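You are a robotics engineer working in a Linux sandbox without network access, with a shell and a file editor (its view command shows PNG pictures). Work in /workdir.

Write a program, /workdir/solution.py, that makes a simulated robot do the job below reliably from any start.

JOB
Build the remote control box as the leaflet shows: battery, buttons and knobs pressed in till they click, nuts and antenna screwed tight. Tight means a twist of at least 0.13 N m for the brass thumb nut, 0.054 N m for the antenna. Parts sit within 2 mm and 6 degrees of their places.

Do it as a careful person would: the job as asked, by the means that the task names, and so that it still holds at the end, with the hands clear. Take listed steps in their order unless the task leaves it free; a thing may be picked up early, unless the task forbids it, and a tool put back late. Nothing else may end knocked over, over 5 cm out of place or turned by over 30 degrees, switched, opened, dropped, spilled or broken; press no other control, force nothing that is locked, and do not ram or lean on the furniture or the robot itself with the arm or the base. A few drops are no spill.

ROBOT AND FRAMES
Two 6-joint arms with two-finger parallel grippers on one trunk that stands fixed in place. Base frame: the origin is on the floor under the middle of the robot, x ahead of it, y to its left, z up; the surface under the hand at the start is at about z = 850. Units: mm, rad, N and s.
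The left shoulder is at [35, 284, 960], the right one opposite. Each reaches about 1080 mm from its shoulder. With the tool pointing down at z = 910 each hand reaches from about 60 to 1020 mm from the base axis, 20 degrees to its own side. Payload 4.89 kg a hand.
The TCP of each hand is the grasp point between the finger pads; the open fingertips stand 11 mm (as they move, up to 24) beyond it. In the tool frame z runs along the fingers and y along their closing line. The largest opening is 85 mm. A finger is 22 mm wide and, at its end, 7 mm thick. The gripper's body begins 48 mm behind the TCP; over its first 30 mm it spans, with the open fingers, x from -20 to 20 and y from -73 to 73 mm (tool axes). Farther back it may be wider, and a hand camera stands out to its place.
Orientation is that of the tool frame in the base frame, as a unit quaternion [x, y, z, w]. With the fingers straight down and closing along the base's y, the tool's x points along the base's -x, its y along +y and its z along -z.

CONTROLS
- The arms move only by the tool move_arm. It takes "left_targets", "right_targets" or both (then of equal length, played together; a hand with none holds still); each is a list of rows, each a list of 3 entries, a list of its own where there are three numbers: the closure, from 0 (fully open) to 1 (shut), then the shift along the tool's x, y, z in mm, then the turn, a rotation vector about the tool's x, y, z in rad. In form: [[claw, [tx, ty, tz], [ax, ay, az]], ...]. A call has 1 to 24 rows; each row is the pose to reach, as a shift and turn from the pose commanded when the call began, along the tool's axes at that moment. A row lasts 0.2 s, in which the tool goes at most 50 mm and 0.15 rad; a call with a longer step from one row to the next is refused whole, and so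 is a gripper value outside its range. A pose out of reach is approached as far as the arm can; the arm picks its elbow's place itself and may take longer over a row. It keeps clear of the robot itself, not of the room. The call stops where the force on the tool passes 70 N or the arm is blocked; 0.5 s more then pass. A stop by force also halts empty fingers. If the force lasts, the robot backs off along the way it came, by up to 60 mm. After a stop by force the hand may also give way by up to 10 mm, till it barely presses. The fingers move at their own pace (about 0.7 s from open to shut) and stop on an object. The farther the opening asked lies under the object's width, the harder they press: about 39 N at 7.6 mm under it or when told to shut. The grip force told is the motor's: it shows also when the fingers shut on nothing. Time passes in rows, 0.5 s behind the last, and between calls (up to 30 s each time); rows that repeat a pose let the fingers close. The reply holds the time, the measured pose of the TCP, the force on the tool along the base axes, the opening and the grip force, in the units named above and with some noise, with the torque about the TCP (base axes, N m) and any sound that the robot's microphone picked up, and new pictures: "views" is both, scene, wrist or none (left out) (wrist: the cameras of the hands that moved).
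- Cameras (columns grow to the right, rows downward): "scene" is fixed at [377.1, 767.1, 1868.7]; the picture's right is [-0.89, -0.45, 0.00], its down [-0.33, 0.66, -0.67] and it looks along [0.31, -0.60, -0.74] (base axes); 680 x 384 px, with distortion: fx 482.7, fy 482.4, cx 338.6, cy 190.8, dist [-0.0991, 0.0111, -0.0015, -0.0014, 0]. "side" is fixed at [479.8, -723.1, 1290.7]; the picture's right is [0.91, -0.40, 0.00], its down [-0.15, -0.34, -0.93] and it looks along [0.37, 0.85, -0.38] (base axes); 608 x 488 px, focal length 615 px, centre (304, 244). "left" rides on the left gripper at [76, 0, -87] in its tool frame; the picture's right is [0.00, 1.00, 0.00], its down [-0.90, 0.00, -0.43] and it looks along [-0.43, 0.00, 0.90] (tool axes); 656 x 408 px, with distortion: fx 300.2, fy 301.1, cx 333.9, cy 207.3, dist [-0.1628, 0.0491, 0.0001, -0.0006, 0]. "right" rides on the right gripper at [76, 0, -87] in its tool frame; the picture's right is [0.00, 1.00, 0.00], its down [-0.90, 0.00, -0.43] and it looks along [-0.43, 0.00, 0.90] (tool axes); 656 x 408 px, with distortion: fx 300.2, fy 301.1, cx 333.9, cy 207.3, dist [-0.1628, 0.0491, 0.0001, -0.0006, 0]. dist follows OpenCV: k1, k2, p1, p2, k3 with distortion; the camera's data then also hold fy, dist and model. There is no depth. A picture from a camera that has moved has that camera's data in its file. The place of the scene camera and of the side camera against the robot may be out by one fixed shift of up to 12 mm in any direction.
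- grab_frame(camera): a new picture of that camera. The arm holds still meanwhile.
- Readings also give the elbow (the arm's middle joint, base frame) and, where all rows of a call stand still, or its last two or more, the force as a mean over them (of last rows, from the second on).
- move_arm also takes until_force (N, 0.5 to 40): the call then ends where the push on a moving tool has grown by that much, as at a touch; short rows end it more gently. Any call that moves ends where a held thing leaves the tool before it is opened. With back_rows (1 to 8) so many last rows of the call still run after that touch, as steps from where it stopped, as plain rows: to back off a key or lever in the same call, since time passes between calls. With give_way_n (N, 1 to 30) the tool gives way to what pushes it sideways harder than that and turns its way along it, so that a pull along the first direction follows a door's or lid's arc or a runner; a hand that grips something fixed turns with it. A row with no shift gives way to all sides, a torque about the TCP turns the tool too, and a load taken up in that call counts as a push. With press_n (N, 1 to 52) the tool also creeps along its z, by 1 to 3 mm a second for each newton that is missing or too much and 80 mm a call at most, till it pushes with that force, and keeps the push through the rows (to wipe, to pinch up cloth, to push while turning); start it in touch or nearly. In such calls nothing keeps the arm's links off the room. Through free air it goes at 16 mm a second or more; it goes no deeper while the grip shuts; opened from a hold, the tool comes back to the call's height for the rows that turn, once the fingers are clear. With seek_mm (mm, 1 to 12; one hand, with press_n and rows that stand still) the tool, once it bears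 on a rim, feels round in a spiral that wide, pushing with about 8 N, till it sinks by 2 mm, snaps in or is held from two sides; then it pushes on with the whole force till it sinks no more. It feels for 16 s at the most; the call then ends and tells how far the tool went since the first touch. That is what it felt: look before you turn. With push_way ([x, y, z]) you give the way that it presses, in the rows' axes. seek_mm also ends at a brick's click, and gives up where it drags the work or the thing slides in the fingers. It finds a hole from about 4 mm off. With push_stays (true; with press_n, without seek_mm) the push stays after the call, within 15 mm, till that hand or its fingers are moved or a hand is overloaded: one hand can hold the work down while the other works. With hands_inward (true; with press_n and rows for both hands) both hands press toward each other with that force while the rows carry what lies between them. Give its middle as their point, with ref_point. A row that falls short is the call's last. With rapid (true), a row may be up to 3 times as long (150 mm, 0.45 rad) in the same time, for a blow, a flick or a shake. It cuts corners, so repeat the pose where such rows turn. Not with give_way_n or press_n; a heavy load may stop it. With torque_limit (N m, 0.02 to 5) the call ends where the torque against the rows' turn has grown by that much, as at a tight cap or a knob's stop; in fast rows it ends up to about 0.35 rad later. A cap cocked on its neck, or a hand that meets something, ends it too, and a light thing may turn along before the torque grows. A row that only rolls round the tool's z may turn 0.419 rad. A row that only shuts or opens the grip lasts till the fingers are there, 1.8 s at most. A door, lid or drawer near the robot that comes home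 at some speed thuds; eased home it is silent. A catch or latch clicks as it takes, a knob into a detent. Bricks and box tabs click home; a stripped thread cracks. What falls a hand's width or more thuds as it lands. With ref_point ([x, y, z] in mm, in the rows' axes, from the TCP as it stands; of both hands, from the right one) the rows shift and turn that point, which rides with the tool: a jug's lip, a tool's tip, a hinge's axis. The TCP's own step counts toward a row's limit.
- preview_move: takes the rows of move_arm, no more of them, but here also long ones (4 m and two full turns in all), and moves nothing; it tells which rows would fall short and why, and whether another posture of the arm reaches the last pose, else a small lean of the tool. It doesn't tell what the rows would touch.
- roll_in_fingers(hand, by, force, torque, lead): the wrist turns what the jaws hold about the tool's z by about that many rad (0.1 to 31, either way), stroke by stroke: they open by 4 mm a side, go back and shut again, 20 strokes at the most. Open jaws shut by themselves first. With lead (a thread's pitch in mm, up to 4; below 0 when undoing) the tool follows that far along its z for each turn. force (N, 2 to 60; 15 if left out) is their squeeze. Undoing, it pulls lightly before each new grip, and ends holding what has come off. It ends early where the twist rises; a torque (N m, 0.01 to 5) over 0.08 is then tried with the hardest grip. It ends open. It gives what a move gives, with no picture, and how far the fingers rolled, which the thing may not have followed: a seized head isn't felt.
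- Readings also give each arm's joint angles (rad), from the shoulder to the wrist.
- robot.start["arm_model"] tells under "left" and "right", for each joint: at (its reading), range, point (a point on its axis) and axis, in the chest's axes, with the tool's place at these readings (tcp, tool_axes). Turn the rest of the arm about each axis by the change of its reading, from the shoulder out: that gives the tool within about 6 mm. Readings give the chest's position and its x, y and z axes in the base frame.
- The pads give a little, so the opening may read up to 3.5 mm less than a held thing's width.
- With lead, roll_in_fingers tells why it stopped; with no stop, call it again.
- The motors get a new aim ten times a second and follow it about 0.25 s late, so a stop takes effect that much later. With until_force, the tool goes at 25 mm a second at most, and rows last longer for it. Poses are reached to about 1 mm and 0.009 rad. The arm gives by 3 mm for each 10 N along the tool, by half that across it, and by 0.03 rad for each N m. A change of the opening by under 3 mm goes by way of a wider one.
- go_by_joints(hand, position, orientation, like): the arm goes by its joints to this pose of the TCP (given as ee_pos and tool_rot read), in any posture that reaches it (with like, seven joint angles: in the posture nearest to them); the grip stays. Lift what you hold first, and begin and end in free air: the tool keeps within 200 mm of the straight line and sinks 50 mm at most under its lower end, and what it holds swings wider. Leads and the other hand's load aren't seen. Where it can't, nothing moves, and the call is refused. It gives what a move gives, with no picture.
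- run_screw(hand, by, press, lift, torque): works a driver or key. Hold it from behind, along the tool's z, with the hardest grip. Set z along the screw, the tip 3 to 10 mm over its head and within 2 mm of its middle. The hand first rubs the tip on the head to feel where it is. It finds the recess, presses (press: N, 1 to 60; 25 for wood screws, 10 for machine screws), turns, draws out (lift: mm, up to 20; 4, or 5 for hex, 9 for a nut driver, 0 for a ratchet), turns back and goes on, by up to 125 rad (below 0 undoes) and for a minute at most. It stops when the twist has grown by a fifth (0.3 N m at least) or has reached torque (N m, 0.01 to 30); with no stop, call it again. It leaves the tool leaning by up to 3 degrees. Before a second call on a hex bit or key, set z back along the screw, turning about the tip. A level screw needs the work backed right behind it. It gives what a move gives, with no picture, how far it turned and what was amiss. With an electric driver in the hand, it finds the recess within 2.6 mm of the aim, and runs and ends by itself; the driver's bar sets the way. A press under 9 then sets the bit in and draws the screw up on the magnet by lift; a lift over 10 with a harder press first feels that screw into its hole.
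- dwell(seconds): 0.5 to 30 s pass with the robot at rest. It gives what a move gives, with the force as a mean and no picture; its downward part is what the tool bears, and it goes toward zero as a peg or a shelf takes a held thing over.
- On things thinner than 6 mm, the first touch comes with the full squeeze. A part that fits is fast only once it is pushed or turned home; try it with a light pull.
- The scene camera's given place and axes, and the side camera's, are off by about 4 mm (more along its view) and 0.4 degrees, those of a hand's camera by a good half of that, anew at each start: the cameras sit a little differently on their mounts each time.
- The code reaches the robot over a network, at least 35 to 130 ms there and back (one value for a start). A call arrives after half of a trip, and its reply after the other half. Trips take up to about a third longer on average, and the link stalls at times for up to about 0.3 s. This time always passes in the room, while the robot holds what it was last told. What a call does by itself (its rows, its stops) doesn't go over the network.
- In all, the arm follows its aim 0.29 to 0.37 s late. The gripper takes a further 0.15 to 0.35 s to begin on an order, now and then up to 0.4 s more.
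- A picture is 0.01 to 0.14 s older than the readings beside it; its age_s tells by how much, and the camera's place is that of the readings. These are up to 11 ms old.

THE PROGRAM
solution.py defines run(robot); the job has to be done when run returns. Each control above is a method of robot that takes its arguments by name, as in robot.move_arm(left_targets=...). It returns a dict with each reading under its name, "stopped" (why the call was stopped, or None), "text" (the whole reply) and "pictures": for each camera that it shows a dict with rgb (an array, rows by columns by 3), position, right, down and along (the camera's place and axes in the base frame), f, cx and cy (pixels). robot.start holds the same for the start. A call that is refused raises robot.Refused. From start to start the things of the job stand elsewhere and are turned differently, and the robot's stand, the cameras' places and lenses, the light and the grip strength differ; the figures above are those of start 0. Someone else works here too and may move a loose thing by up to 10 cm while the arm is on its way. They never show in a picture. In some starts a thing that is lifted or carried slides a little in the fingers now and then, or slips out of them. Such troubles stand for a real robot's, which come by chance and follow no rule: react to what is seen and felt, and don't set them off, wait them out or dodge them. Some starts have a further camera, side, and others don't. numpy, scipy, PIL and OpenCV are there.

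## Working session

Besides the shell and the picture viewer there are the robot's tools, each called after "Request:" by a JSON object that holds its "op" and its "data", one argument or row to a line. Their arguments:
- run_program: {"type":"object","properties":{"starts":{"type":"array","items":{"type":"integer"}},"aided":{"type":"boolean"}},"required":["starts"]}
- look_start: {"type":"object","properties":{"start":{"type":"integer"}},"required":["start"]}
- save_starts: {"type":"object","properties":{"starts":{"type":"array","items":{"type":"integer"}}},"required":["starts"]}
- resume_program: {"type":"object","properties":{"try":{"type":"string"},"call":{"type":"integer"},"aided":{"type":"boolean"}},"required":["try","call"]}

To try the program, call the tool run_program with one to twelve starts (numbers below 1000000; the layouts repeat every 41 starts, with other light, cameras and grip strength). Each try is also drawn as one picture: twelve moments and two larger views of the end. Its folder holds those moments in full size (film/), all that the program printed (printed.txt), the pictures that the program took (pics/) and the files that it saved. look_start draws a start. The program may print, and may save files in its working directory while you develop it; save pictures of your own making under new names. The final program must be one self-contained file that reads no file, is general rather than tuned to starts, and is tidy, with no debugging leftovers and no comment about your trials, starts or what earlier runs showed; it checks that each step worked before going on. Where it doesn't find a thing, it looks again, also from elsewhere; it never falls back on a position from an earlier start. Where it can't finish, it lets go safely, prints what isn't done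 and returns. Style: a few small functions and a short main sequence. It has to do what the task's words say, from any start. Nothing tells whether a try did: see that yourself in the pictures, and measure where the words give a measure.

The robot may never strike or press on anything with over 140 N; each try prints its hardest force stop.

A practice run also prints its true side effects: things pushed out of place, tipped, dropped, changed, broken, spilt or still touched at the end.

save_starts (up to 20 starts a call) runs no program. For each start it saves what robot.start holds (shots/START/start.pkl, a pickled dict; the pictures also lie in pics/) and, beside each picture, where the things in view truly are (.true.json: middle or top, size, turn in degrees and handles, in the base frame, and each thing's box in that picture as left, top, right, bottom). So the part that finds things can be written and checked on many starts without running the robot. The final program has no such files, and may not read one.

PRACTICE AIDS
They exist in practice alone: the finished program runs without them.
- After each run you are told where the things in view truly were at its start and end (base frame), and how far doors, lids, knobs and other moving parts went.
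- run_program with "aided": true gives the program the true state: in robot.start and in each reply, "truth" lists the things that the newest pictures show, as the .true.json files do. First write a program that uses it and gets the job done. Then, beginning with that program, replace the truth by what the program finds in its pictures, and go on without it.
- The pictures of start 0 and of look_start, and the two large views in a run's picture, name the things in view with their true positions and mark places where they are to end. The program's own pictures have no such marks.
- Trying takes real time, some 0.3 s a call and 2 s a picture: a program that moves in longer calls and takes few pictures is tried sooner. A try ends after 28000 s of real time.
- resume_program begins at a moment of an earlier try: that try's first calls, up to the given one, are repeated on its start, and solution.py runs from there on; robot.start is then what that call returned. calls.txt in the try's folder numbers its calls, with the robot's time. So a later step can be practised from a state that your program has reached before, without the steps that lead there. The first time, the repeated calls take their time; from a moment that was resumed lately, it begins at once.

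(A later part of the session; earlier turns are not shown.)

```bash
    return best_of([fit(bench.box.at(pose), views, [8, 8, 0, 0, 0, 4], (16, 12, 8, 5, 3)) for pose in poses], views)


def measure_box(bench, arm, rolls):
    """Measure the box and tune the hand's camera on it. Returns whether it looks as it should."""
    views, camera = bench.use(arm).look_at(bench.box.point(0, 0, 30), 130, rolls), copy.copy(arm.camera)
    box = fit(spot_box(bench, views), views, [3, 3, 0, 0, 0, 1.5], (12, 8, 5, 3, 2, 2), calibrate=True)
    if support(box, views) < BELIEVABLE:
        arm.camera = camera
        return False
    bench.box = box
    bench.refresh()
    return True


def find_things(bench):
    """Find the case, the panel, the leaflet and the small parts."""
    board = find_board(bench)
    bench.furnish(board, [board @ shift(x) @ LEAFLET for x in (-120, 120)])
    for along in (0, -100, 100):
        views = bench.use(bench.left).look_at(bench.box.point(along, 0, 30), 200, [0])
        case = spot_box(bench, views)
        if support(case, views) > 0.25:
            break
    bench.furnish(case.pose, [case.pose @ shift(x) @ LEAFLET for x in (-50, 50)])
    for arm in (bench.left, bench.right):
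        if not measure_box(bench, arm, (-80, 0, 80)):
            raise Trouble('the case is not to be seen')
        if arm is bench.left:
            find_panel(bench, [(-210, -20)])
    survey(bench, PARTS_SIDE, 0)


def find_leaflet(bench, views):
    """Narrow down where the leaflet stands by the dark picture on it."""
    guesses = Mosaic(views, bench.box.pose @ LEAFLET @ shift(110, 40), (170, 80), 2).search('leaflet', 'dark')
    leaflets = [fit(Thing('leaflet', pose), views, [4, 4, 3, 1, 0, 0]) for pose in guesses[:1]]
    if leaflets and support(leaflets[0], views) > 0.5:
        bench.furnish(bench.box.pose, [leaflets[0].pose])


def find_panel(bench, spots):
    """Look for the loose panel at these spots of the bench, one after the other."""
    for spot in spots:
        point = bench.box.point(*spot, 26)
        views = bench.nearer_arm(point).look_at(point, 190, [0])
        for height in (26, PANEL_FACE):
            mosaic = Mosaic(views, bench.box.pose @ shift(*spot, height), (260, 240), 3, hidden=bench.fixtures)
            guesses = [pose @ spin(flip) for pose in mosaic.search('panel', 'navy', range(0, 180, 6), rim=9)[:2] for flip in (0, 180)]
            panels = [fit(Thing('panel', pose), views, [10, 10, 8, 10, 10, 8], (16, 16, 12, 12, 8, 8, 5, 3)) for pose in guesses]
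            if panels and support(best_of(panels, views), views) > BELIEVABLE:
                bench.loose = [thing for thing in bench.loose if thing.kind != 'panel'] + [best_of(panels, views)]
                return bench.refresh()


def print_on(battery, views):
    """How clearly the views show print on the battery's upper face; below zero where it is blank."""
    face, clearness = apply(battery.pose, grid(np.arange(-6, 21, 0.5), np.arange(-10, 10, 0.5), [17.2])), 0
    for view in views:
        facing, pixels = unit(place_of(view.pose) - battery.middle) @ battery.pose[:3, 2], view.project(face).reshape(54, 40, 2)
        if facing > 0.15 and view.sees(pixels).all():
            strokes = cv2.morphologyEx(strength('light', view.sample(pixels)), cv2.MORPH_BLACKHAT, disc(6))
            clearness += facing * (np.percentile(strokes, 95) - 0.13)
    return clearness


def recognise(bench, colour, place, views, enough):
    """The part of this colour, in the posture that explains the views best, with its score.
    Unlikely postures are tried only while no score is high enough."""
    uneven, found = bench.is_at_box(place) or np.ptp(bench.floor(place + lathe((18, 0)))) > 3, []

    def try_out(guess, freedom, handicap):
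        part = fit(guess, views, freedom, frame=shift(*guess.middle))
        found.append((support(part, views) - (min(handicap, 0.05) if uneven else handicap), part))

    for stage in range(len(ROUND_POSTURES)):
        for kind in [kind for kind in SMALL_PARTS if colour_of(kind) == colour]:
            for tipped, freedom, handicap in (ROUND_POSTURES if is_round(kind) else BATTERY_POSTURES)[stage]:
                for yaw in [0] if is_round(kind) and tilt_of(tipped) < 1 else range(0, 360, 30):
                    try_out(bench.rested(kind, spin(yaw) @ tipped, place), freedom, handicap)
        if max(score for score, _ in found) > enough:
            break
    else:
        for _, part in sorted(found, key=lambda pair: -pair[0])[:3]:
            try_out(part, LEANING, 0.15)
    score, part = max(found, key=lambda pair: pair[0])
    if part.kind == 'battery':
        part = max(part, part.at(part.pose @ shift(z=17.2) @ tip(180)), key=lambda battery: print_on(battery, views))
    return score, part


def scan(bench, views, centre, sides, wanted, only=False):
    """Bring the list of loose parts up to date in an area around the centre, for all colours or only for that of the
    wanted kind. On the box nothing but the wanted kind counts."""
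    area = shift(*centre[:2], TABLE) @ shift(*-bench.box.point()) @ bench.box.pose
    hidden = [bench.box, *bench.fixtures, *[thing for thing in bench.loose if thing.kind == 'panel']]
    mosaic = Mosaic(views, area, np.add(sides, 20), 1, lambda points: bench.floor(points) + 15, hidden)
    sought, found = wanted and colour_of(wanted), []

    def is_looked_over(colour, point):
        inside = (np.abs(bench.local(point) - bench.local(centre))[:2] < sides).all()
        return inside and (colour == sought or not (only or bench.is_at_box(point)))

    def is_open_ground(point):
        x, y, _ = bench.local(point)
        taken = [seat[:2] for seat in bench.seats[2:]] + [bench.local(part.middle)[:2] for part in found]
        return -330 < x < 486 and y > -335 and all(distance((x, y), spot) > 15 for spot in taken)

    for sign, shade, rim, least in SIGNS:
        colour = colour_of(sign)
        places = [place_of(pose) for pose in mosaic.search(sign, shade, rim=rim, least=least)]
        for place in [place for place in places if is_looked_over(colour, place)][:10]:
            if is_open_ground(place):
                score, part = recognise(bench, colour, place, views, 0.55 if colour == sought else 0.42)
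                if bench.is_at_box(place):
                    found += [part] * bool(score > BELIEVABLE and part.kind == wanted)
                else:
                    found += [part] * bool(score > (0.2 if 'button' in part.kind else BELIEVABLE))

    def is_kept(thing):
        seen = is_looked_over(colour_of(thing.kind), thing.middle) and any(view.sees(view.project([thing.middle]))[0] for view in views)
        return thing.kind == 'panel' or not (seen or any(distance(thing.middle, part.middle) < 15 for part in found))

    bench.loose = list(filter(is_kept, bench.loose)) + found
    bench.refresh()


def survey(bench, spots, roll, wanted=None):
    """Look over the bench from above these spots, for all small parts or for the wanted kind."""
    points = [bench.box.point(*spot, 10) for spot in spots]
    views = [view for point in points for view in bench.nearer_arm(point).look_at(point, 200, [roll])]
    if not wanted:
        find_leaflet(bench, views)
    low, high = np.min(spots, 0) - 135, np.max(spots, 0) + 135
    scan(bench, views, bench.box.point(*(low + high) / 2), (high - low) / 2, wanted, only=bool(wanted))


def look_closely(bench, guess):
    """Measure a part from near by. Returns it with the views, or None if it is not there."""
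    arm = bench.nearer_arm(guess.middle)
    if guess.kind == 'panel':
        views = arm.look_at(guess.middle, 120, (-45, 45))
        panel = fit(guess, views, [5, 5, 5, 5, 5, 5], (12, 8, 5, 3, 2, 2))
        bench.loose.remove(guess)
        bench.loose += [panel] * (support(panel, views) > BELIEVABLE)
    else:
        views = arm.look_at(guess.middle, 90, (-50, 50) if is_standing(guess) and not bench.disturbed else (-110, 0, 110))
        bench.loose.remove(guess)
        scan(bench, views, guess.middle, (70, 70), guess.kind)
    near = [thing for thing in bench.loose if thing.kind == guess.kind and distance(thing.middle, guess.middle) < 20]
    return near and (near[0], views)


def locate(bench, kind):
    """Find a loose part of this kind and look at it closely. Returns it with the views."""
    rounds = [(spots, roll) for roll in (0, 80, -80) for spots in ALL_AROUND]
    for _ in range(20):
        known = [thing for thing in bench.loose if thing.kind == kind]
        if known:
            seen = look_closely(bench, min(known, key=lambda thing: distance(thing.point(), bench.box.point()) + 500 * (not is_standing(thing))))
            if seen:
                return seen
        elif not rounds:
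            break
        elif kind == 'panel':
            find_panel(bench, [(-120, -10), *rounds.pop(0)[0]])
        else:
            survey(bench, *rounds.pop(0), kind)
    raise Trouble(f'no {kind} is to be seen')
EOF
cat > src/f_plan.py <<'EOF'


# ---------------------------------------------------------------- choosing grasps

# A grip: a frame on the part whose y axis is the closing line, the part's width there, and how far the fingertips
# reach beyond the frame's origin.
Grip = namedtuple('Grip', 'frame width depth', defaults=[6])
# grips: the first is the one for the seat, the others serve to turn a part over; lands: how high over its seat a part
# meets it; freed: how high over its seat the hand lets go; twist: the torque that tells a tight thread; squeeze: the
# opening asked for while turning.
Spec = namedtuple('Spec', 'grips lands freed twist squeeze', defaults=[0, None, 0])
SPECS = {'battery': Spec([Grip(shift(2, 0, 16), 26), Grip(shift(z=8.6), 26, 2.5), Grip(shift(z=8.6) @ tip(90), 17, 2.5),
                          Grip(shift(z=8.6) @ spin(90), 48, 2.5)], lands=8),
         'panel': Spec([Grip(shift(2, -6, 24), 6, 8)], lands=8),
         'nut': Spec([Grip(shift(z=8.5), 20), Grip(shift(z=6) @ tip(90), 12, 4)], lands=4.5, twist=0.14),
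         'knob': Spec([Grip(shift(z=11), 20), Grip(shift(z=5), 20), Grip(shift(z=8) @ tip(90), 16, 4)], lands=11.5),
         'antenna': Spec([Grip(shift(z=11), 15)], lands=6, twist=0.07, squeeze=9),
         **{colour + ' button': Spec([Grip(shift(z=21.3), 28), Grip(shift(z=7), 24), Grip(shift(z=13.7) @ tip(90), 27.5, 4)],
                                     lands=20, freed=14) for colour in RINGS}}
SPIN_STEP = 5
SPINS = spin(-np.arange(0, 360, SPIN_STEP))
TIGHTNESS_COSTS = np.array([np.inf, 25, 6, 0])
DETOUR_COST = 45

# hold: the tool's pose on the part; pick and put: the tool's poses at both ends. Costs are roughly in seconds.
Plan = namedtuple('Plan', 'cost arm hold width pick opening put', defaults=[None] * 6)
NO_PLAN = Plan(np.inf)


def holds(kind, for_seat):
    """The ways to hold a part, as tool poses on it, with their widths and costs."""
    if kind == 'panel':
        ways = grid(range(-40, 41, 5), [90, 270], range(-40, 41, 5), [0], [0])
    else:
        ways = grid([0], [0] if is_round(kind) else [0, 180], range(-180, 180, 5 if for_seat else 10), [0, -6, 6], [0, 2.5])
    rock, side, lean, across, short = ways.T
    grips = SPECS[kind].grips[:1 if for_seat else None]
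    poses = [grip.frame @ pitch(rock) @ spin(side) @ pitch(lean) @ DOWN @ shift(z=grip.depth - tip_length(grip.width))
             @ nudge(np.column_stack([-across, 0 * across, -short, np.zeros((len(ways), 3))])) for grip in grips]
    return np.vstack(poses), np.repeat([grip.width for grip in grips], len(ways)), np.tile(np.abs(across) / 3 + 1.2 * short, len(grips))


def effort(arm, poses, rise=20):
    """The cost of tool poses as far as the arm's reach and posture go."""
    lean = np.degrees(np.arccos(np.clip(-poses[..., 2, 2], -1, 1)))
    costs, poses, lean, down = np.full(lean.shape, np.inf), poses[lean < 66], lean[lean < 66], lean < 66
    across = np.maximum(0, -arm.side * poses[:, 1, 3] - 50)
    costs[down] = np.where(arm.reaches(poses) & arm.reaches(raised(poses, rise)), 0.3 * lean + np.abs(arm.roll(poses)) / 80 + across / 20, np.inf)
    return costs


def with_clearance(arm, poses, costs, opening):
    """The costs, raised where the hand comes near to something."""
    costs, possible = costs.copy(), np.isfinite(costs)
    if possible.any():
        costs[possible] += TIGHTNESS_COSTS[(arm.room.headroom(arm, poses[possible], opening) > 0).sum(0)]
    return costs


def free_runs(possible):
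    """For each spin, how many degrees it may go on clockwise and how many back."""
    return [SPIN_STEP * np.cumprod([np.roll(possible, -way * step) for step in range(1, len(possible))], axis=0).sum(0) for way in (1, -1)]


def stroke_costs(costs, turns):
    """Add what the strokes cost when a thread is begun at each spin; they keep away from tight spots."""
    options = []
    for slack in (8, 30):
        possible = costs < costs.min() + slack
        ahead, behind = free_runs(possible)
        strokes = 360 * turns / np.maximum(ahead + behind, 1)
        options.append(np.where(possible & (ahead >= 40), costs + slack + 4 * strokes + 400 / np.maximum(ahead, 1), np.inf))
    return np.min(options, axis=0)


def best_plan(arm, part, goals, goal_costs=0, box=None):
    """The cheapest way for this arm to take the part to one of the goals, which are on the box if it is given."""
    spec, (ways, widths, costs) = SPECS[part.kind], holds(part.kind, bool(box))
    starts = part.pose @ SPINS if is_round(part.kind) else part.pose[None]
    picks, puts = starts @ ways[:, None], goals @ ways[:, None]
    pick_costs = effort(arm, picks) + 40 * np.abs(picks[..., 2, 1]) * is_round(part.kind)
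    put_costs = effort(arm, puts, 10 + (spec.lands - spec.freed if box else 10)) + goal_costs
    if box:
        put_costs += distance(apply(puts, [[76, 0, -87]])[..., 0, :2], box.point()[:2]) / 30
    costs += 6 * arm.is_parked()
    bounds, best = costs + pick_costs.min(1) + put_costs.min(1), NO_PLAN
    for k in np.argsort(bounds):
        if bounds[k] >= best.cost:
            break
        putting = with_clearance(arm, puts[k], put_costs[k], widths[k] + 6)
        if box and spec.twist and np.isfinite(putting.min()):
            putting = stroke_costs(putting, spec.lands)
        put = puts[k][putting.argmin()]
        for room, extra in ((14, 0), (7, 5), (4.5, 20)):
            if costs[k] + pick_costs[k].min() + putting.min() + extra < best.cost:
                picking = with_clearance(arm, picks[k], pick_costs[k], widths[k] + room)
                pick = picks[k][(picking + np.abs(arm.roll(picks[k]) - arm.roll(put)) / 50).argmin()]
                best = cheapest([best, Plan(costs[k] + picking.min() + putting.min() + extra, arm, ways[k], widths[k], pick, widths[k] + room, put)])
    return best


def cheapest(plans):
    return min(plans, key=lambda plan: plan.cost)


def free_spot(bench, kind):
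    """A free place on the table that both arms reach."""
    reach = 100 if kind == 'panel' else 50
    spots = np.array([bench.box.point(x, y) for x, y in sorted(grid(range(-200, 301, 20), [-190, -220, -250]).tolist(),
                                                                key=lambda spot: distance(spot, (80, -190)))])
    around = np.vstack([lathe((radius, 0)) for radius in np.linspace(0, reach, 5)])
    return spots[bench.room.above(spots[:, None] + around, 20).min(1).round().argmax()]


def table_plan(bench, arm, part):
    """Plan a move to a free spot: upright if that can be done, else on its side with its top toward the arm, else as it is."""
    spot, spins = free_spot(bench, part.kind), SPINS[::18] if is_round(part.kind) else SPINS[:1]
    upright = SPINS[::1 if is_round(part.kind) else 6]
    lying = [spin(arm.heading(spot) - 90 + aside) @ tip(87) @ turned for aside in (-20, 0, 20) for turned in spins]
    postures = [upright, lying, SPINS[::9] @ tip(180)][:1 if is_standing(part) or part.kind == 'panel' else 3]
    goals = np.array([bench.rested(part.kind, turned, spot).pose for turns in postures for turned in turns])
    return best_plan(arm, part, goals, np.concatenate([[100 * rank] * len(turns) for rank, turns in enumerate(postures)]))


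def seat_plan(bench, part, seat):
    goal = bench.box.pose @ shift(*seat) @ shift(z=SPECS[part.kind].freed)
    goals = goal @ SPINS if is_round(part.kind) else goal[None]
    return cheapest(best_plan(arm, part, goals, box=bench.box) for arm in (bench.right, bench.left))


def next_move(bench, part, seat):
    """Plan the part's next move. Returns the plan and whether it leads to the seat."""
    bench.refresh(without=part)
    direct = seat_plan(bench, part, seat) if is_standing(part) or part.kind == 'panel' else NO_PLAN
    if direct.cost < DETOUR_COST:
        return direct, True
    first = cheapest(table_plan(bench, arm, part) for arm in (bench.right, bench.left))
    if direct is NO_PLAN:
        return first, False
    if first.cost + DETOUR_COST < direct.cost:
        then = seat_plan(bench, part.at(first.put @ np.linalg.inv(first.hold)), seat)
        if first.cost + then.cost + DETOUR_COST < direct.cost:
            return first, False
    return direct, True


def pressing_plan(arm, point):
    """Plan to press on a point with the tips of the shut fingers."""
    ways = [pitch(lean) @ DOWN @ shift(10.5 * np.sign(lean), 0, -tip_length(0)) for lean in range(-45, 46, 5)]
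    poses = (shift(*point) @ SPINS[:, None] @ ways).reshape(-1, 4, 4)
    costs = with_clearance(arm, poses, effort(arm, poses, 25) + distance(rotation_of(np.linalg.inv(arm.aim) @ poses), 0) / 10, 0)
    return Plan(costs.min(), arm, put=poses[costs.argmin()])
EOF
cat > src/g_steps.py <<'EOF'


# ---------------------------------------------------------------- handling the parts

def pick(bench, plan, part, views):
    """Shut the fingers on the part, after a last look from right over it."""
    arm = bench.use(plan.arm)
    bench.refresh()
    arm.opening = plan.opening
    arm.travel(arm.backed(plan.pick, max(35, part.corners[:, 2].max() + 35 - plan.pick[2, 3])))
    arm.grip(plan.opening)
    view = arm.look()
    seen = fit(part, [view] + [old for old in views if old.camera is view.camera], [2, 2, 2 * (not is_standing(part)), 0, 0, 0], (5, 3, 2))
    if support(seen, [view]) < 0.15 or distance(seen.point(), part.point()) > 4:
        raise Trouble(f'the {part.kind} is not where it was')
    grasp = shift(*seen.point() - part.point()) @ plan.pick
    if not (arm.feel(arm.backed(grasp, 8), 6, step=5) and arm.feel(grasp, 6, step=3)) and arm.pose[2, 3] - grasp[2, 3] > 2:
        raise Trouble(f'the fingers met something on the way to the {part.kind}')
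    arm.grip(0)
    if not -4 < arm.gap - plan.width < 4.5:
        raise Trouble(f'the fingers did not get the {part.kind}')
    x, _, z = place_of(np.linalg.inv(arm.pose) @ grasp)
    arm.held, arm.width, arm.source, arm.clicked = part.at(shift(x, 0, z) @ np.linalg.inv(plan.hold)), plan.width, grasp, False
    bench.loose.remove(part)
    bench.refresh()


def is_fast(arm):
    """Whether the held part resists a light pull. The tool stays raised if it does not."""
    before = arm.aim
    arm.play([raised(before, 4)] * 7)
    fast = arm.force[2] < -1.5
    if fast:
        arm.play([raised(before, 1)])
    return fast


def let_go(arm, room=6):
    """Open and draw back over the part. Returns the part where it was left."""
    part, arm.held = arm.held.at(arm.pose @ arm.held.pose), None
    arm.grip(arm.width + room)
    arm.move(arm.backed(arm.aim, max(15, part.corners[:, 2].max() + 36 - arm.aim[2, 3])))
    return part


def put_down(bench, arm, put):
    arm.travel(raised(put, 20))
    arm.feel(raised(put, 6), 4, step=5)
    arm.feel(raised(put, -4), 3)
    bench.loose.append(let_go(arm, room=8))
    bench.refresh()


def drag_out(bench, part):
    """With a fingertip on its top, draw a part that the fingers cannot get round toward more open ground."""
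    ways, around = lathe((25, 0)), np.vstack([lathe((radius, 0)) for radius in (5, 15, 25, 35)])
    crowding = np.clip(-bench.room.above(part.middle + ways[:, None] + around, 1), 0, 40).mean(1)
    corners = part.corners
    top = np.append(corners[:, :2].mean(0), corners[:, 2].max())
    plan = cheapest(pressing_plan(arm, top) for arm in (bench.right, bench.left))
    if plan.cost == np.inf:
        raise Trouble(f'the {part.kind} cannot be reached where it lies')
    bench.refresh()
    arm = bench.use(plan.arm)
    arm.grip(0)
    arm.travel(raised(plan.put, 18))
    arm.feel(raised(plan.put, -10), 3)
    arm.feel(shift(*ways[crowding.argmin()] - 1.5 * UP) @ arm.aim, 7, step=3)
    arm.move(raised(arm.aim, 25))


def fetch(bench, kind, seat):
    """Bring a part of this kind over its seat, by way of the table if need be.
    Returns the arm that holds it, and whether it turned out to be fast in its seat already."""
    for _ in range(8):
        part, views = locate(bench, kind)
        plan, direct = next_move(bench, part, seat)
        if plan is NO_PLAN:
            drag_out(bench, part)
            continue
        arm, at_box = plan.arm, bench.is_at_box(part.middle) and kind != 'panel'
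        pick(bench, plan, part, views)
        if at_box and is_fast(arm):
            if distance(bench.local(part.point())[:2], seat[:2]) < 4:
                return arm, True
            let_go(arm)
            raise Trouble(f'what looked like a {kind} is fast on the box')
        arm.move(arm.lifted(arm.aim, arm.aim[2, 3] + 15))
        if direct:
            arm.travel(raised(plan.put, SPECS[kind].lands - SPECS[kind].freed + 8))
            return arm, False
        put_down(bench, arm, plan.put)
    raise Trouble(f'the {kind} does not come to stand')


def line_up(bench, arm, seat):
    """Measure the held part and the box in one picture. Returns the tool pose that has the part in its seat."""
    view, held = arm.look(), arm.held.at(arm.pose @ arm.held.pose)
    part = fit(held, [view], [3, 1.5, 0, 0, 0, 0] if is_round(held.kind) else [3, 1.5, 1, 1, 8, 2], (12, 8, 5, 3, 2, 2))
    if support(part, [view]) < 0.2:
        part = held
    view.hide(part.corners, margin=7)
    box = fit(bench.box, [view], [2, 2, 0.7, 0, 0, 0.7])
    if held.kind == 'panel' or support(box, [view]) < 0.25:
        box = bench.box
    sight, deeper = part.middle - place_of(view.pose), box.point()[2] - TABLE
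    bench.box = box.at(raised(box.pose, -deeper))
    seen, goal = shift(*sight * deeper / sight[2]) @ part.pose, box.pose @ shift(*seat)
    off_aim = shift(*place_of(np.linalg.inv(arm.aim) @ arm.pose))
    return (shift(*place_of(goal) - place_of(seen)) if is_round(held.kind) else goal @ np.linalg.inv(seen)) @ arm.aim @ off_aim


def note_slide(arm, higher):
    """The part touched with the tool this much higher than expected, so it sits that much lower in the fingers."""
    arm.held = arm.held.at(shift(*-higher * arm.pose[2, :3]) @ arm.held.pose)


def insert(bench, arm, seat):
    """Lower the held part into its seat and let go of it."""
    spec = SPECS[arm.held.kind]
    for attempt in range(4):
        home = line_up(bench, arm, seat)
        arm.move(raised(home, spec.lands + 3))
        if arm.feel(raised(home, spec.lands - 5), 8) or arm.pose[2, 3] - home[2, 3] < spec.lands - 3:
            break
        higher = arm.pose[2, 3] - home[2, 3] - spec.lands
        if higher > 1.5:
            note_slide(arm, higher)
        else:
            arm.play([arm.aim] * 2, press_n=10, seek_mm=3 + attempt, push_way=(-arm.aim[2, :3]).tolist())
            if arm.pose[2, 3] - home[2, 3] < spec.lands - 3:
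                break
        arm.move(raised(home, spec.lands + max(higher, 0) + 6))
    else:
        raise Trouble(f'the {arm.held.kind} does not go in')
    depth = spec.freed or -6
    arm.feel(raised(arm.aim, min(0, home[2, 3] + depth - arm.aim[2, 3])), 6 if arm.held.kind == 'panel' else 16)
    let_go(arm)


def press_home(bench, arm, kind, seat):
    """Press on the part with shut fingers until it clicks."""
    for force in (15, 25, 40):
        if arm.clicked:
            return
        if arm.opening:
            pose = pressing_plan(arm, bench.box.point(*seat) + UP * Thing(kind, np.eye(4)).corners[:, 2].max()).put
            arm.grip(0)
            arm.travel(raised(pose, 18))
        arm.feel(raised(pose, -force / 2 - 3), force, step=2)
        arm.move(raised(pose, 18))
    if not arm.clicked:
        raise Trouble(f'the {kind} did not click home')


def check_panel(bench, arm, seat):
    views = arm.look_at(bench.box.point(*seat), 120, (-45, 45))
    panel = fit(Thing('panel', bench.box.pose @ shift(*seat)), views, [3, 3, 3, 2, 2, 2])
    if support(panel, views) < BELIEVABLE or distance(bench.local(panel.point()), seat) > 2.5 or tilt_of(panel.pose) > 1.2:
        bench.loose.append(panel)
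        raise Trouble('the panel does not sit on the case')
    bench.box = Thing('closed case', bench.box.pose).joined('panel', seat)
    bench.box = fit(bench.box, views, [2, 2, 0, 0, 0, 1], calibrate=True)


# ---------------------------------------------------------------- screwing

def held_point(arm):
    return place_of(arm.aim @ arm.held.pose)


def stroke_range(bench, arm, seat):
    """How far the tool can turn clockwise and back about the held part's axis, all the way down to its seat."""
    spec, foot = SPECS[arm.held.kind], held_point(arm)
    poses = shift(*foot[:2], bench.box.point(*seat)[2]) @ SPINS @ shift(*-foot) @ arm.aim
    costs = with_clearance(arm, poses, effort(arm, poses, spec.lands), arm.width + 6)
    for limit in (max(costs.min() + 8, min(costs[0], 1e3)), 1e3):
        ahead, behind = [runs[0] for runs in free_runs(costs <= limit)]
        if ahead + behind >= 120:
            break
    return ahead, behind


def stroke(arm, opening, angle, drift=0 * UP, **options):
    """Set the opening, then turn the tool clockwise about the held part's axis while it drifts along.
    Returns whether the twist ended the stroke."""
    foot, arm.opening = held_point(arm), opening
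    shares = np.linspace(0, 1, 2 + int(abs(angle) / (20 if tilt_of(arm.aim) < 6 else 12)))
    poses = [shift(*foot + share * drift) @ spin(-share * angle) @ shift(*-foot) @ arm.aim for share in shares]
    if not arm.play(poses, rapid=True, **options) and 'torque' not in (arm.stopped or ''):
        raise Trouble(f'the {arm.name} arm was stopped: {arm.stopped or "out of reach"}')
    return bool(arm.stopped)


def start_thread(bench, arm, seat):
    """Set the held part on its thread and turn it until it holds against a light pull."""
    spec, (ahead, behind) = SPECS[arm.held.kind], stroke_range(bench, arm, seat)
    if ahead < 120:
        stroke(arm, 0, -min(behind, 120 - ahead))
    misses = [0, 0, 1.2, -1.2, 2.4, -2.4]
    for _ in range(14):
        home = shift(*misses[0] * np.cross(arm.aim[:3, 1], UP)) @ line_up(bench, arm, seat)
        arm.move(raised(home, spec.lands + 2))
        arm.feel(raised(home, spec.lands - 5), 3, step=1)
        higher = arm.pose[2, 3] - home[2, 3] - spec.lands
        if abs(higher) > 1.3:
            note_slide(arm, higher)
        elif distance(arm.pose[:2, 3], home[:2, 3]) < 1.1:
            arm.held = arm.held.at(shift(*(bench.box.point(*seat) - place_of(home @ arm.held.pose)) * [1, 1, 0] @ home[:3, :3]) @ arm.held.pose)
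            angle = min(150, stroke_range(bench, arm, seat)[0])
            arm.play([raised(home, spec.lands + higher - 1.5)])
            stroke(arm, 0, angle, -UP * angle / 360)
            if is_fast(arm):
                return
            stroke(arm, 0, -angle)
            misses.append(misses.pop(0))
        arm.move(raised(home, spec.lands + max(higher, 0) + 6))
    raise Trouble(f'the {arm.held.kind} does not take the thread')


def tighten(bench, arm, seat):
    """Screw the held part down, stroke by stroke, until its twist has ended two strokes running."""
    spec, axis, lowest = SPECS[arm.held.kind], held_point(arm), bench.box.point(*seat)[2]
    stops = turned = 0
    while turned < 360 * (spec.lands + 4):
        ahead, behind = stroke_range(bench, arm, seat)
        behind = min(behind, 50) if stops else behind
        axis = axis + np.clip(arm.force / 10, -0.5, 0.5)
        stroke(arm, arm.width + 6, -behind, (axis - held_point(arm)) * [1, 1, 0])
        sink = min((ahead + behind) / 360, held_point(arm)[2] - lowest)
        stops = stops + 1 if stroke(arm, spec.squeeze, ahead + behind, -sink * UP, torque_limit=spec.twist) else 0
        turned += max(ahead + behind, 30)
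        if arm.gap < arm.width - 4:
            break
        if stops >= 2 and held_point(arm)[2] < lowest + 2:
            return
    raise Trouble(f'the {arm.held.kind} did not screw down')


# ---------------------------------------------------------------- the job

STEPS = [('battery', (40, -7.8, CASE_FLOOR)), ('panel', (0, 0, PANEL_FACE)), *[('nut', (*at, PANEL_FACE)) for at in STUDS[::-1]],
         *[(colour + ' button', (*at, PANEL_FACE - 20)) for colour, at in RINGS.items()],
         *[('knob', (*at, PANEL_FACE + 3)) for at in SHAFTS], ('antenna', (*POST, PANEL_FACE + 2))]


def install(bench, kind, seat):
    """Take a part of this kind to its seat and make it fast there."""
    if kind == 'panel' or bench.disturbed:
        measure_box(bench, bench.left if kind == 'panel' else bench.right, (-45, 45))
    arm, fast = fetch(bench, kind, seat)
    if SPECS[kind].twist:
        if not fast:
            start_thread(bench, arm, seat)
        try:
            tighten(bench, arm, seat)
        finally:
            if arm.held:
                let_go(arm)
    elif fast:
        let_go(arm)
    else:
        insert(bench, arm, seat)
        if kind != 'panel':
            press_home(bench, arm, kind, seat)
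    if kind == 'panel':
        check_panel(bench, arm, seat)
    else:
        bench.box = bench.box.joined(kind, seat)
    bench.seats.append(seat)
    bench.disturbed = False
    bench.refresh()


def recover(bench):
    """Put back what a hand still holds, and get both hands up and empty."""
    bench.disturbed = True
    for arm in (bench.left, bench.right):
        if arm.held and arm.gap > arm.width - 4:
            arm.move(arm.lifted(arm.aim, arm.aim[2, 3] + 15))
            put_down(bench, arm, arm.source)
        arm.held = None
        if arm.aim[2, 3] < TABLE + 130:
            arm.grip(max(arm.opening, arm.gap + 6))
            arm.move(arm.backed(arm.aim, 50))


def withdraw(bench):
    for arm in (bench.left, bench.right):
        arm.park()


def persist(bench, action, *arguments):
    """Try an action a few times. Returns whether it worked."""
    for _ in range(7):
        try:
            action(bench, *arguments)
            return True
        except (Trouble, bench.robot.Refused) as trouble:
            print('trouble:', trouble)
            try:
                recover(bench)
            except (Trouble, bench.robot.Refused) as trouble:
                print('trouble in getting clear:', trouble)
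    return False


def run(robot):
    bench, steps = Bench(robot), list(STEPS)
    if persist(bench, find_things):
        while steps and persist(bench, install, *steps[0]):
            steps.pop(0)
    persist(bench, withdraw)
    print('not done: ' + ', '.join(kind for kind, _ in steps) if steps else 'the box is built')
EOF
cat dev/mock.py
```

```text
"""Rough stand-in for the robot and for vision, to catch exceptions in the steps and to time them."""
import sys,os; os.environ['OMP_NUM_THREADS']='1'; sys.path[:0]=['/workdir/dev','/workdir']; os.chdir('/workdir')
import pickle,glob,time,traceback,tab
for f in sorted(glob.glob('/workdir/src/*.py')): exec(compile(open(f).read(),f,'exec'))
np.set_printoptions(precision=1,suppress=True,linewidth=200)
class Refused(Exception): pass
def kind_of(name):
    return {'brass thumb nut':'nut','encoder knob':'knob','nine-volt battery':'battery','front panel':'panel','antenna':'antenna','control case':'case'}.get(name, name.replace(' push','') if 'push button' in name else None)
def world(s):
    T=list(tab.truth(s).values()); rng=np.random.default_rng(s)
    a=[t for t in T if t['name']=='antenna'][0]
    C=shift(*a['centre'][:2],850)@spin(a['yaw'])@shift(-285,-2); parts=[]
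    for t in T:
        k=kind_of(t['name'])
        if k in (None,'case'): continue
        tilt=t.get('tilt',0); R=spin(t['yaw'])
        if tilt>2: R=R@(turn([tilt,0,0]) if k=='battery' else pitch(tilt)) if k!='panel' else R@pitch(-tilt*0.7)
        c=Thing(k,np.eye(4)).corners; mid=(c.min(0)+c.max(0))/2
        p=Thing(k,shift(*t['centre'])@R@shift(*-mid))
        if k!='panel':
            x,y,_=place_of(np.linalg.inv(C)@p.pose); fl=859 if abs(x)<312 and abs(y)<92 else 850
            if tilt<=2 or tilt>60: p=p.at(raised(p.pose,fl-p.corners[:,2].min()))
        parts.append(p)
    for k,n in [('battery',1),('panel',1),('nut',2),('knob',3),*[(c+' button',1) for c in RINGS]]:
        for _ in range(n-sum(p.kind==k for p in parts)):
            while True:
                q=C@shift(rng.uniform(130,450),rng.uniform(-100,80),0) if k!='panel' else C@shift(-215,-20,22)
                if k=='panel' or all(distance(place_of(q)[:2],p.point()[:2])>55 for p in parts): break
            x=place_of(np.linalg.inv(C)@q)[0]
            parts.append(Thing(k,raised(q,9*(x<312)) if k!='panel' else q))
    return C,parts
class Mock:
    Refused=Refused
    def __init__(s,start):
        s.start=pickle.load(open(f'/workdir/shots/{start}/start.pkl','rb')); s.clock=0; s.T={}; s.gap={}; s.calls=0; s.pics=0; s.held={}; s.tq=0; s.F=0
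        s.C,s.parts=world(start)
        for p in s.parts: p.turned=0; p.home=False
        for n in ('left','right'):
            T=np.eye(4); T[:3,3]=s.start[n+'_ee_pos']; T[:3,:3]=Rotation.from_quat(s.start[n+'_tool_rot']).as_matrix(); s.T[n]=T; s.gap[n]=85; s.held[n]=None
    def reply(s,stopped=None,text=''):
        r=dict(clock=round(s.clock,1),stopped=stopped,text=text)
        for n,T in s.T.items():
            r.update({n+'_ee_pos':T[:3,3].tolist(),n+'_tool_rot':Rotation.from_matrix(T[:3,:3]).as_quat().tolist(),n+'_contact_force':[0,0,s.F],n+'_ft_torque':[0,0,s.tq],n+'_finger_gap':s.gap[n],n+'_finger_force':0})
        return r
    def seat(s,p):
        for k,seat in STEPS:
            q=place_of(s.C@shift(*seat))
            if k==p.kind and distance(q[:2],p.point()[:2])<2: return q
    def rest(s,p):
        q=s.seat(p)
        if q is None:
            x,y,_=place_of(np.linalg.inv(s.C)@p.pose); return p.point()[2]-p.corners[:,2].min()+(859 if abs(x)<312 and abs(y)<92 else 850)
        return q[2]+(max(0,SPECS[p.kind].lands-p.turned/360) if SPECS[p.kind].twist else 0)
    def move_arm(s,left_targets=None,right_targets=None,**k):
        s.calls+=1; stopped=None; text=''; s.F=0
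        for n,rows in (('left',left_targets),('right',right_targets)):
            if rows is None: continue
            assert 1<=len(rows)<=24
            T0=s.T[n]; last=np.eye(4); m=3 if k.get('rapid') else 1; Ds=[]
            for c,t,w in rows:
                assert 0<=c<=1
                D=np.eye(4); D[:3,3]=t; D[:3,:3]=Rotation.from_rotvec(w).as_matrix()
                E=np.linalg.inv(last)@D; a=Rotation.from_matrix(E[:3,:3]).as_rotvec()
                assert np.linalg.norm(E[:3,3])<=50*m,('step',E[:3,3])
                assert np.linalg.norm(a)<=0.15*m or (np.linalg.norm(a[:2])<1e-3 and abs(a[2])<0.419),('turn',a)
                last=D; Ds.append((c,D,np.linalg.norm(E[:3,3])))
            for c,D,d in Ds:
                s.clock+=max(0.2,d/25 if 'until_force' in k else 0); T=T0@D; op=85*(1-c); h=s.held[n]
                if abs(op-s.gap[n])>3 and len(rows)==1: s.clock+=0.6
                if h and op>SPECS[h[0].kind].width:
                    p=h[0]; s.held[n]=h=None; s.tq=0
                    if tilt_of(p.pose)<5 and p.kind!='panel' or s.seat(p) is not None: p.pose=shift(*p.point())@spin(np.degrees(np.arctan2(p.pose[1,0],p.pose[0,0])))
                    p.pose=raised(p.pose,s.rest(p)-p.point()[2])
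                if not h and op<5 and s.gap[n]>10:
                    for p in s.parts:
                        if distance(p.point(*SPECS[p.kind].grip),place_of(T@shift(z=tip_length(SPECS[p.kind].width)-6)))<9 and s.gap[n]>SPECS[p.kind].width: s.held[n]=h=(p,np.linalg.inv(T)@p.pose)
                s.gap[n]=SPECS[h[0].kind].width-1 if h else op
                if h:
                    p=h[0]; new=T@h[1]; q=s.seat(p)
                    if SPECS[p.kind].twist and q is not None and p.point()[2]<q[2]+SPECS[p.kind].lands+0.3:
                        p.turned=max(0,p.turned-rotation_of(new@np.linalg.inv(p.pose))[2]); s.tq=0.15*(p.turned>360*SPECS[p.kind].lands-150); p.home=s.tq>0
                    p.pose=new; low=s.rest(p)-p.point()[2]
                    s.F=2*low if low>0 or p.turned>20 else 0
                    if 'until_force' in k and low>0 and T[2,3]<s.T[n][2,3]:
                        T=raised(T,low); p.pose=raised(p.pose,low); stopped='touch'; s.F=3*np.sign(low); p.home|=p.kind=='panel' and q is not None
                elif op<1 and 'until_force' in k:
                    tip=place_of(T@shift(z=tip_length(0)))
                    for p in s.parts:
                        if p.kind!='panel' and s.seat(p) is not None and distance(tip[:2],p.point()[:2])<12 and tip[2]<p.corners[:,2].max():
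                            stopped='touch'; text='' if p.home else 'heard: snap'; p.home=True
                s.T[n]=T
                if stopped: break
            s.clock+=0.7
        return s.reply(stopped,text)
    def grab_frame(s,camera):
        s.pics+=1; s.clock+=0.2; p=dict(s.start['pictures'][camera])
        if camera in s.T:
            T=s.T[camera]; p.update(position=apply(T,[[76,0,-87]])[0],right=T[:3,1],down=T[:3,:3]@[-.9,0,-.43],along=T[:3,:3]@[-.43,0,.9])
        return dict(pictures={camera:p},text='')
def true_of(thing):
    if 'case' in thing.kind: return M.C
    if thing.kind=='leaflet': return M.C@shift(10)@LEAFLET
    c=[p for p in M.parts if p.kind==thing.kind]; p=min(c,key=lambda p:distance(p.point(),thing.point()))
    return p.pose if distance(p.point(),thing.point())<25 else None
def fit(thing,views,freedom,reaches=None,calibrate=False):
    t=true_of(thing); return thing if t is None else thing.at(t.copy())
def support(thing,views): return 0.1 if true_of(thing) is None else 0.7
def search(self,kind,colour,yaws=(0,),rim=6,least=0.15):
    if kind=='board': return [raised(M.C,9)@shift(40)]
    if kind=='case': return [raised(M.C,14)]
    if kind=='leaflet': return [M.C@LEAFLET]
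    out=[]
    for p in M.parts:
        if p.kind==kind or (p.kind,kind) in (('battery','red button'),('antenna','nut')):
            x,y,_=place_of(np.linalg.inv(self.centre)@shift(*p.middle))
            if abs(x)<self.x.max() and abs(y)<self.y.max() and not p.home: out.append(p.pose if kind=='panel' else shift(*p.middle))
    return out
Mosaic.search=search
def recognise(bench,colour,place,views):
    p=min(M.parts,key=lambda p:distance(p.middle,place)); return 0.7,p.at(p.pose.copy())
def traced(name):
    f=globals()[name]
    def g(*a,**k):
        t=time.process_time(); c=M.clock
        try: r=f(*a,**k); return r
        finally:
            if VERB: print(f'   {name:10s} {c:6.0f} +{M.clock-c:5.1f}s cpu {time.process_time()-t:5.1f}',*[x for x in a if isinstance(x,str)], *( [f'{r[0].arm and r[0].arm.name} cost {r[0].cost:.0f} direct {r[1]} tilt {r[0].arm and tilt_of(r[0].pick):.0f}/{r[0].arm and tilt_of(r[0].put):.0f}'] if name=='next_move' and r[0].arm else []))
    globals()[name]=g
if __name__=='__main__':
    VERB='-v' in sys.argv
    for n in ('find_case','survey','look_closely','next_move','pick','insert','press_home','screw_on','put_down','install'): traced(n)
    for s in [int(a) for a in sys.argv[1:] if a!='-v']:
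        M=Mock(s); t=time.process_time()
        try: run(M)
        except Exception: traceback.print_exc()
        print('== start',s,'clock',round(M.clock),'calls',M.calls,'pics',M.pics,'cpu',round(time.process_time()-t),'not home',[p.kind for p in M.parts if not p.home],flush=True)
```

```bash
cd /workdir; ls; wc -l src/*.py dev/*.py; cat build.py
```

```text
build.py
dev
old
pics
runs
shots
solution.py
src
start0
tab.py
v
vw.py
   105 src/a_geometry.py
    93 src/b_shapes.py
   195 src/c_vision.py
   259 src/d_motion.py
   268 src/e_bench.py
   152 src/f_plan.py
   314 src/g_steps.py
    39 dev/base0.py
    78 dev/base1.py
    51 dev/camx.py
     6 dev/data.py
    48 dev/ds1.py
    14 dev/held.py
   102 dev/hook.py
     9 dev/lg.py
    64 dev/lib.py
   136 dev/mock.py
    23 dev/reach.py
    16 dev/show.py
    12 dev/t_ant.py
     9 dev/t_stand.py
    11 dev/t_up.py
  2004 total
"""build.py final | build.py dev [stop_after] [budget] [try call]"""
import sys,glob,pickle,zlib,base64
src=''.join(open(f).read() for f in sorted(glob.glob('/workdir/src/*.py')))
if sys.argv[1]=='dev':
    a=sys.argv[2:]; stop=int(a[0]) if a else 99; budget=float(a[1]) if len(a)>1 else 2500; state,call=None,0
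    if len(a)>2:
        call=int(a[3]); st=pickle.load(open(f'/workdir/runs/{a[2]}/dev.pkl','rb'))['states'][call]; state=base64.b64encode(zlib.compress(pickle.dumps(st))).decode()
    src+=f'\nSTOP_AFTER, BUDGET, FIRST_CALL, STATE, SKIP = {stop}, {budget}, {call}, {state!r}, {"NOSKIP" not in __import__("os").environ}\n'+open('/workdir/dev/hook.py').read()
open('/workdir/solution.py','w').write(src); print(len(src.split('\n')),'lines')
```

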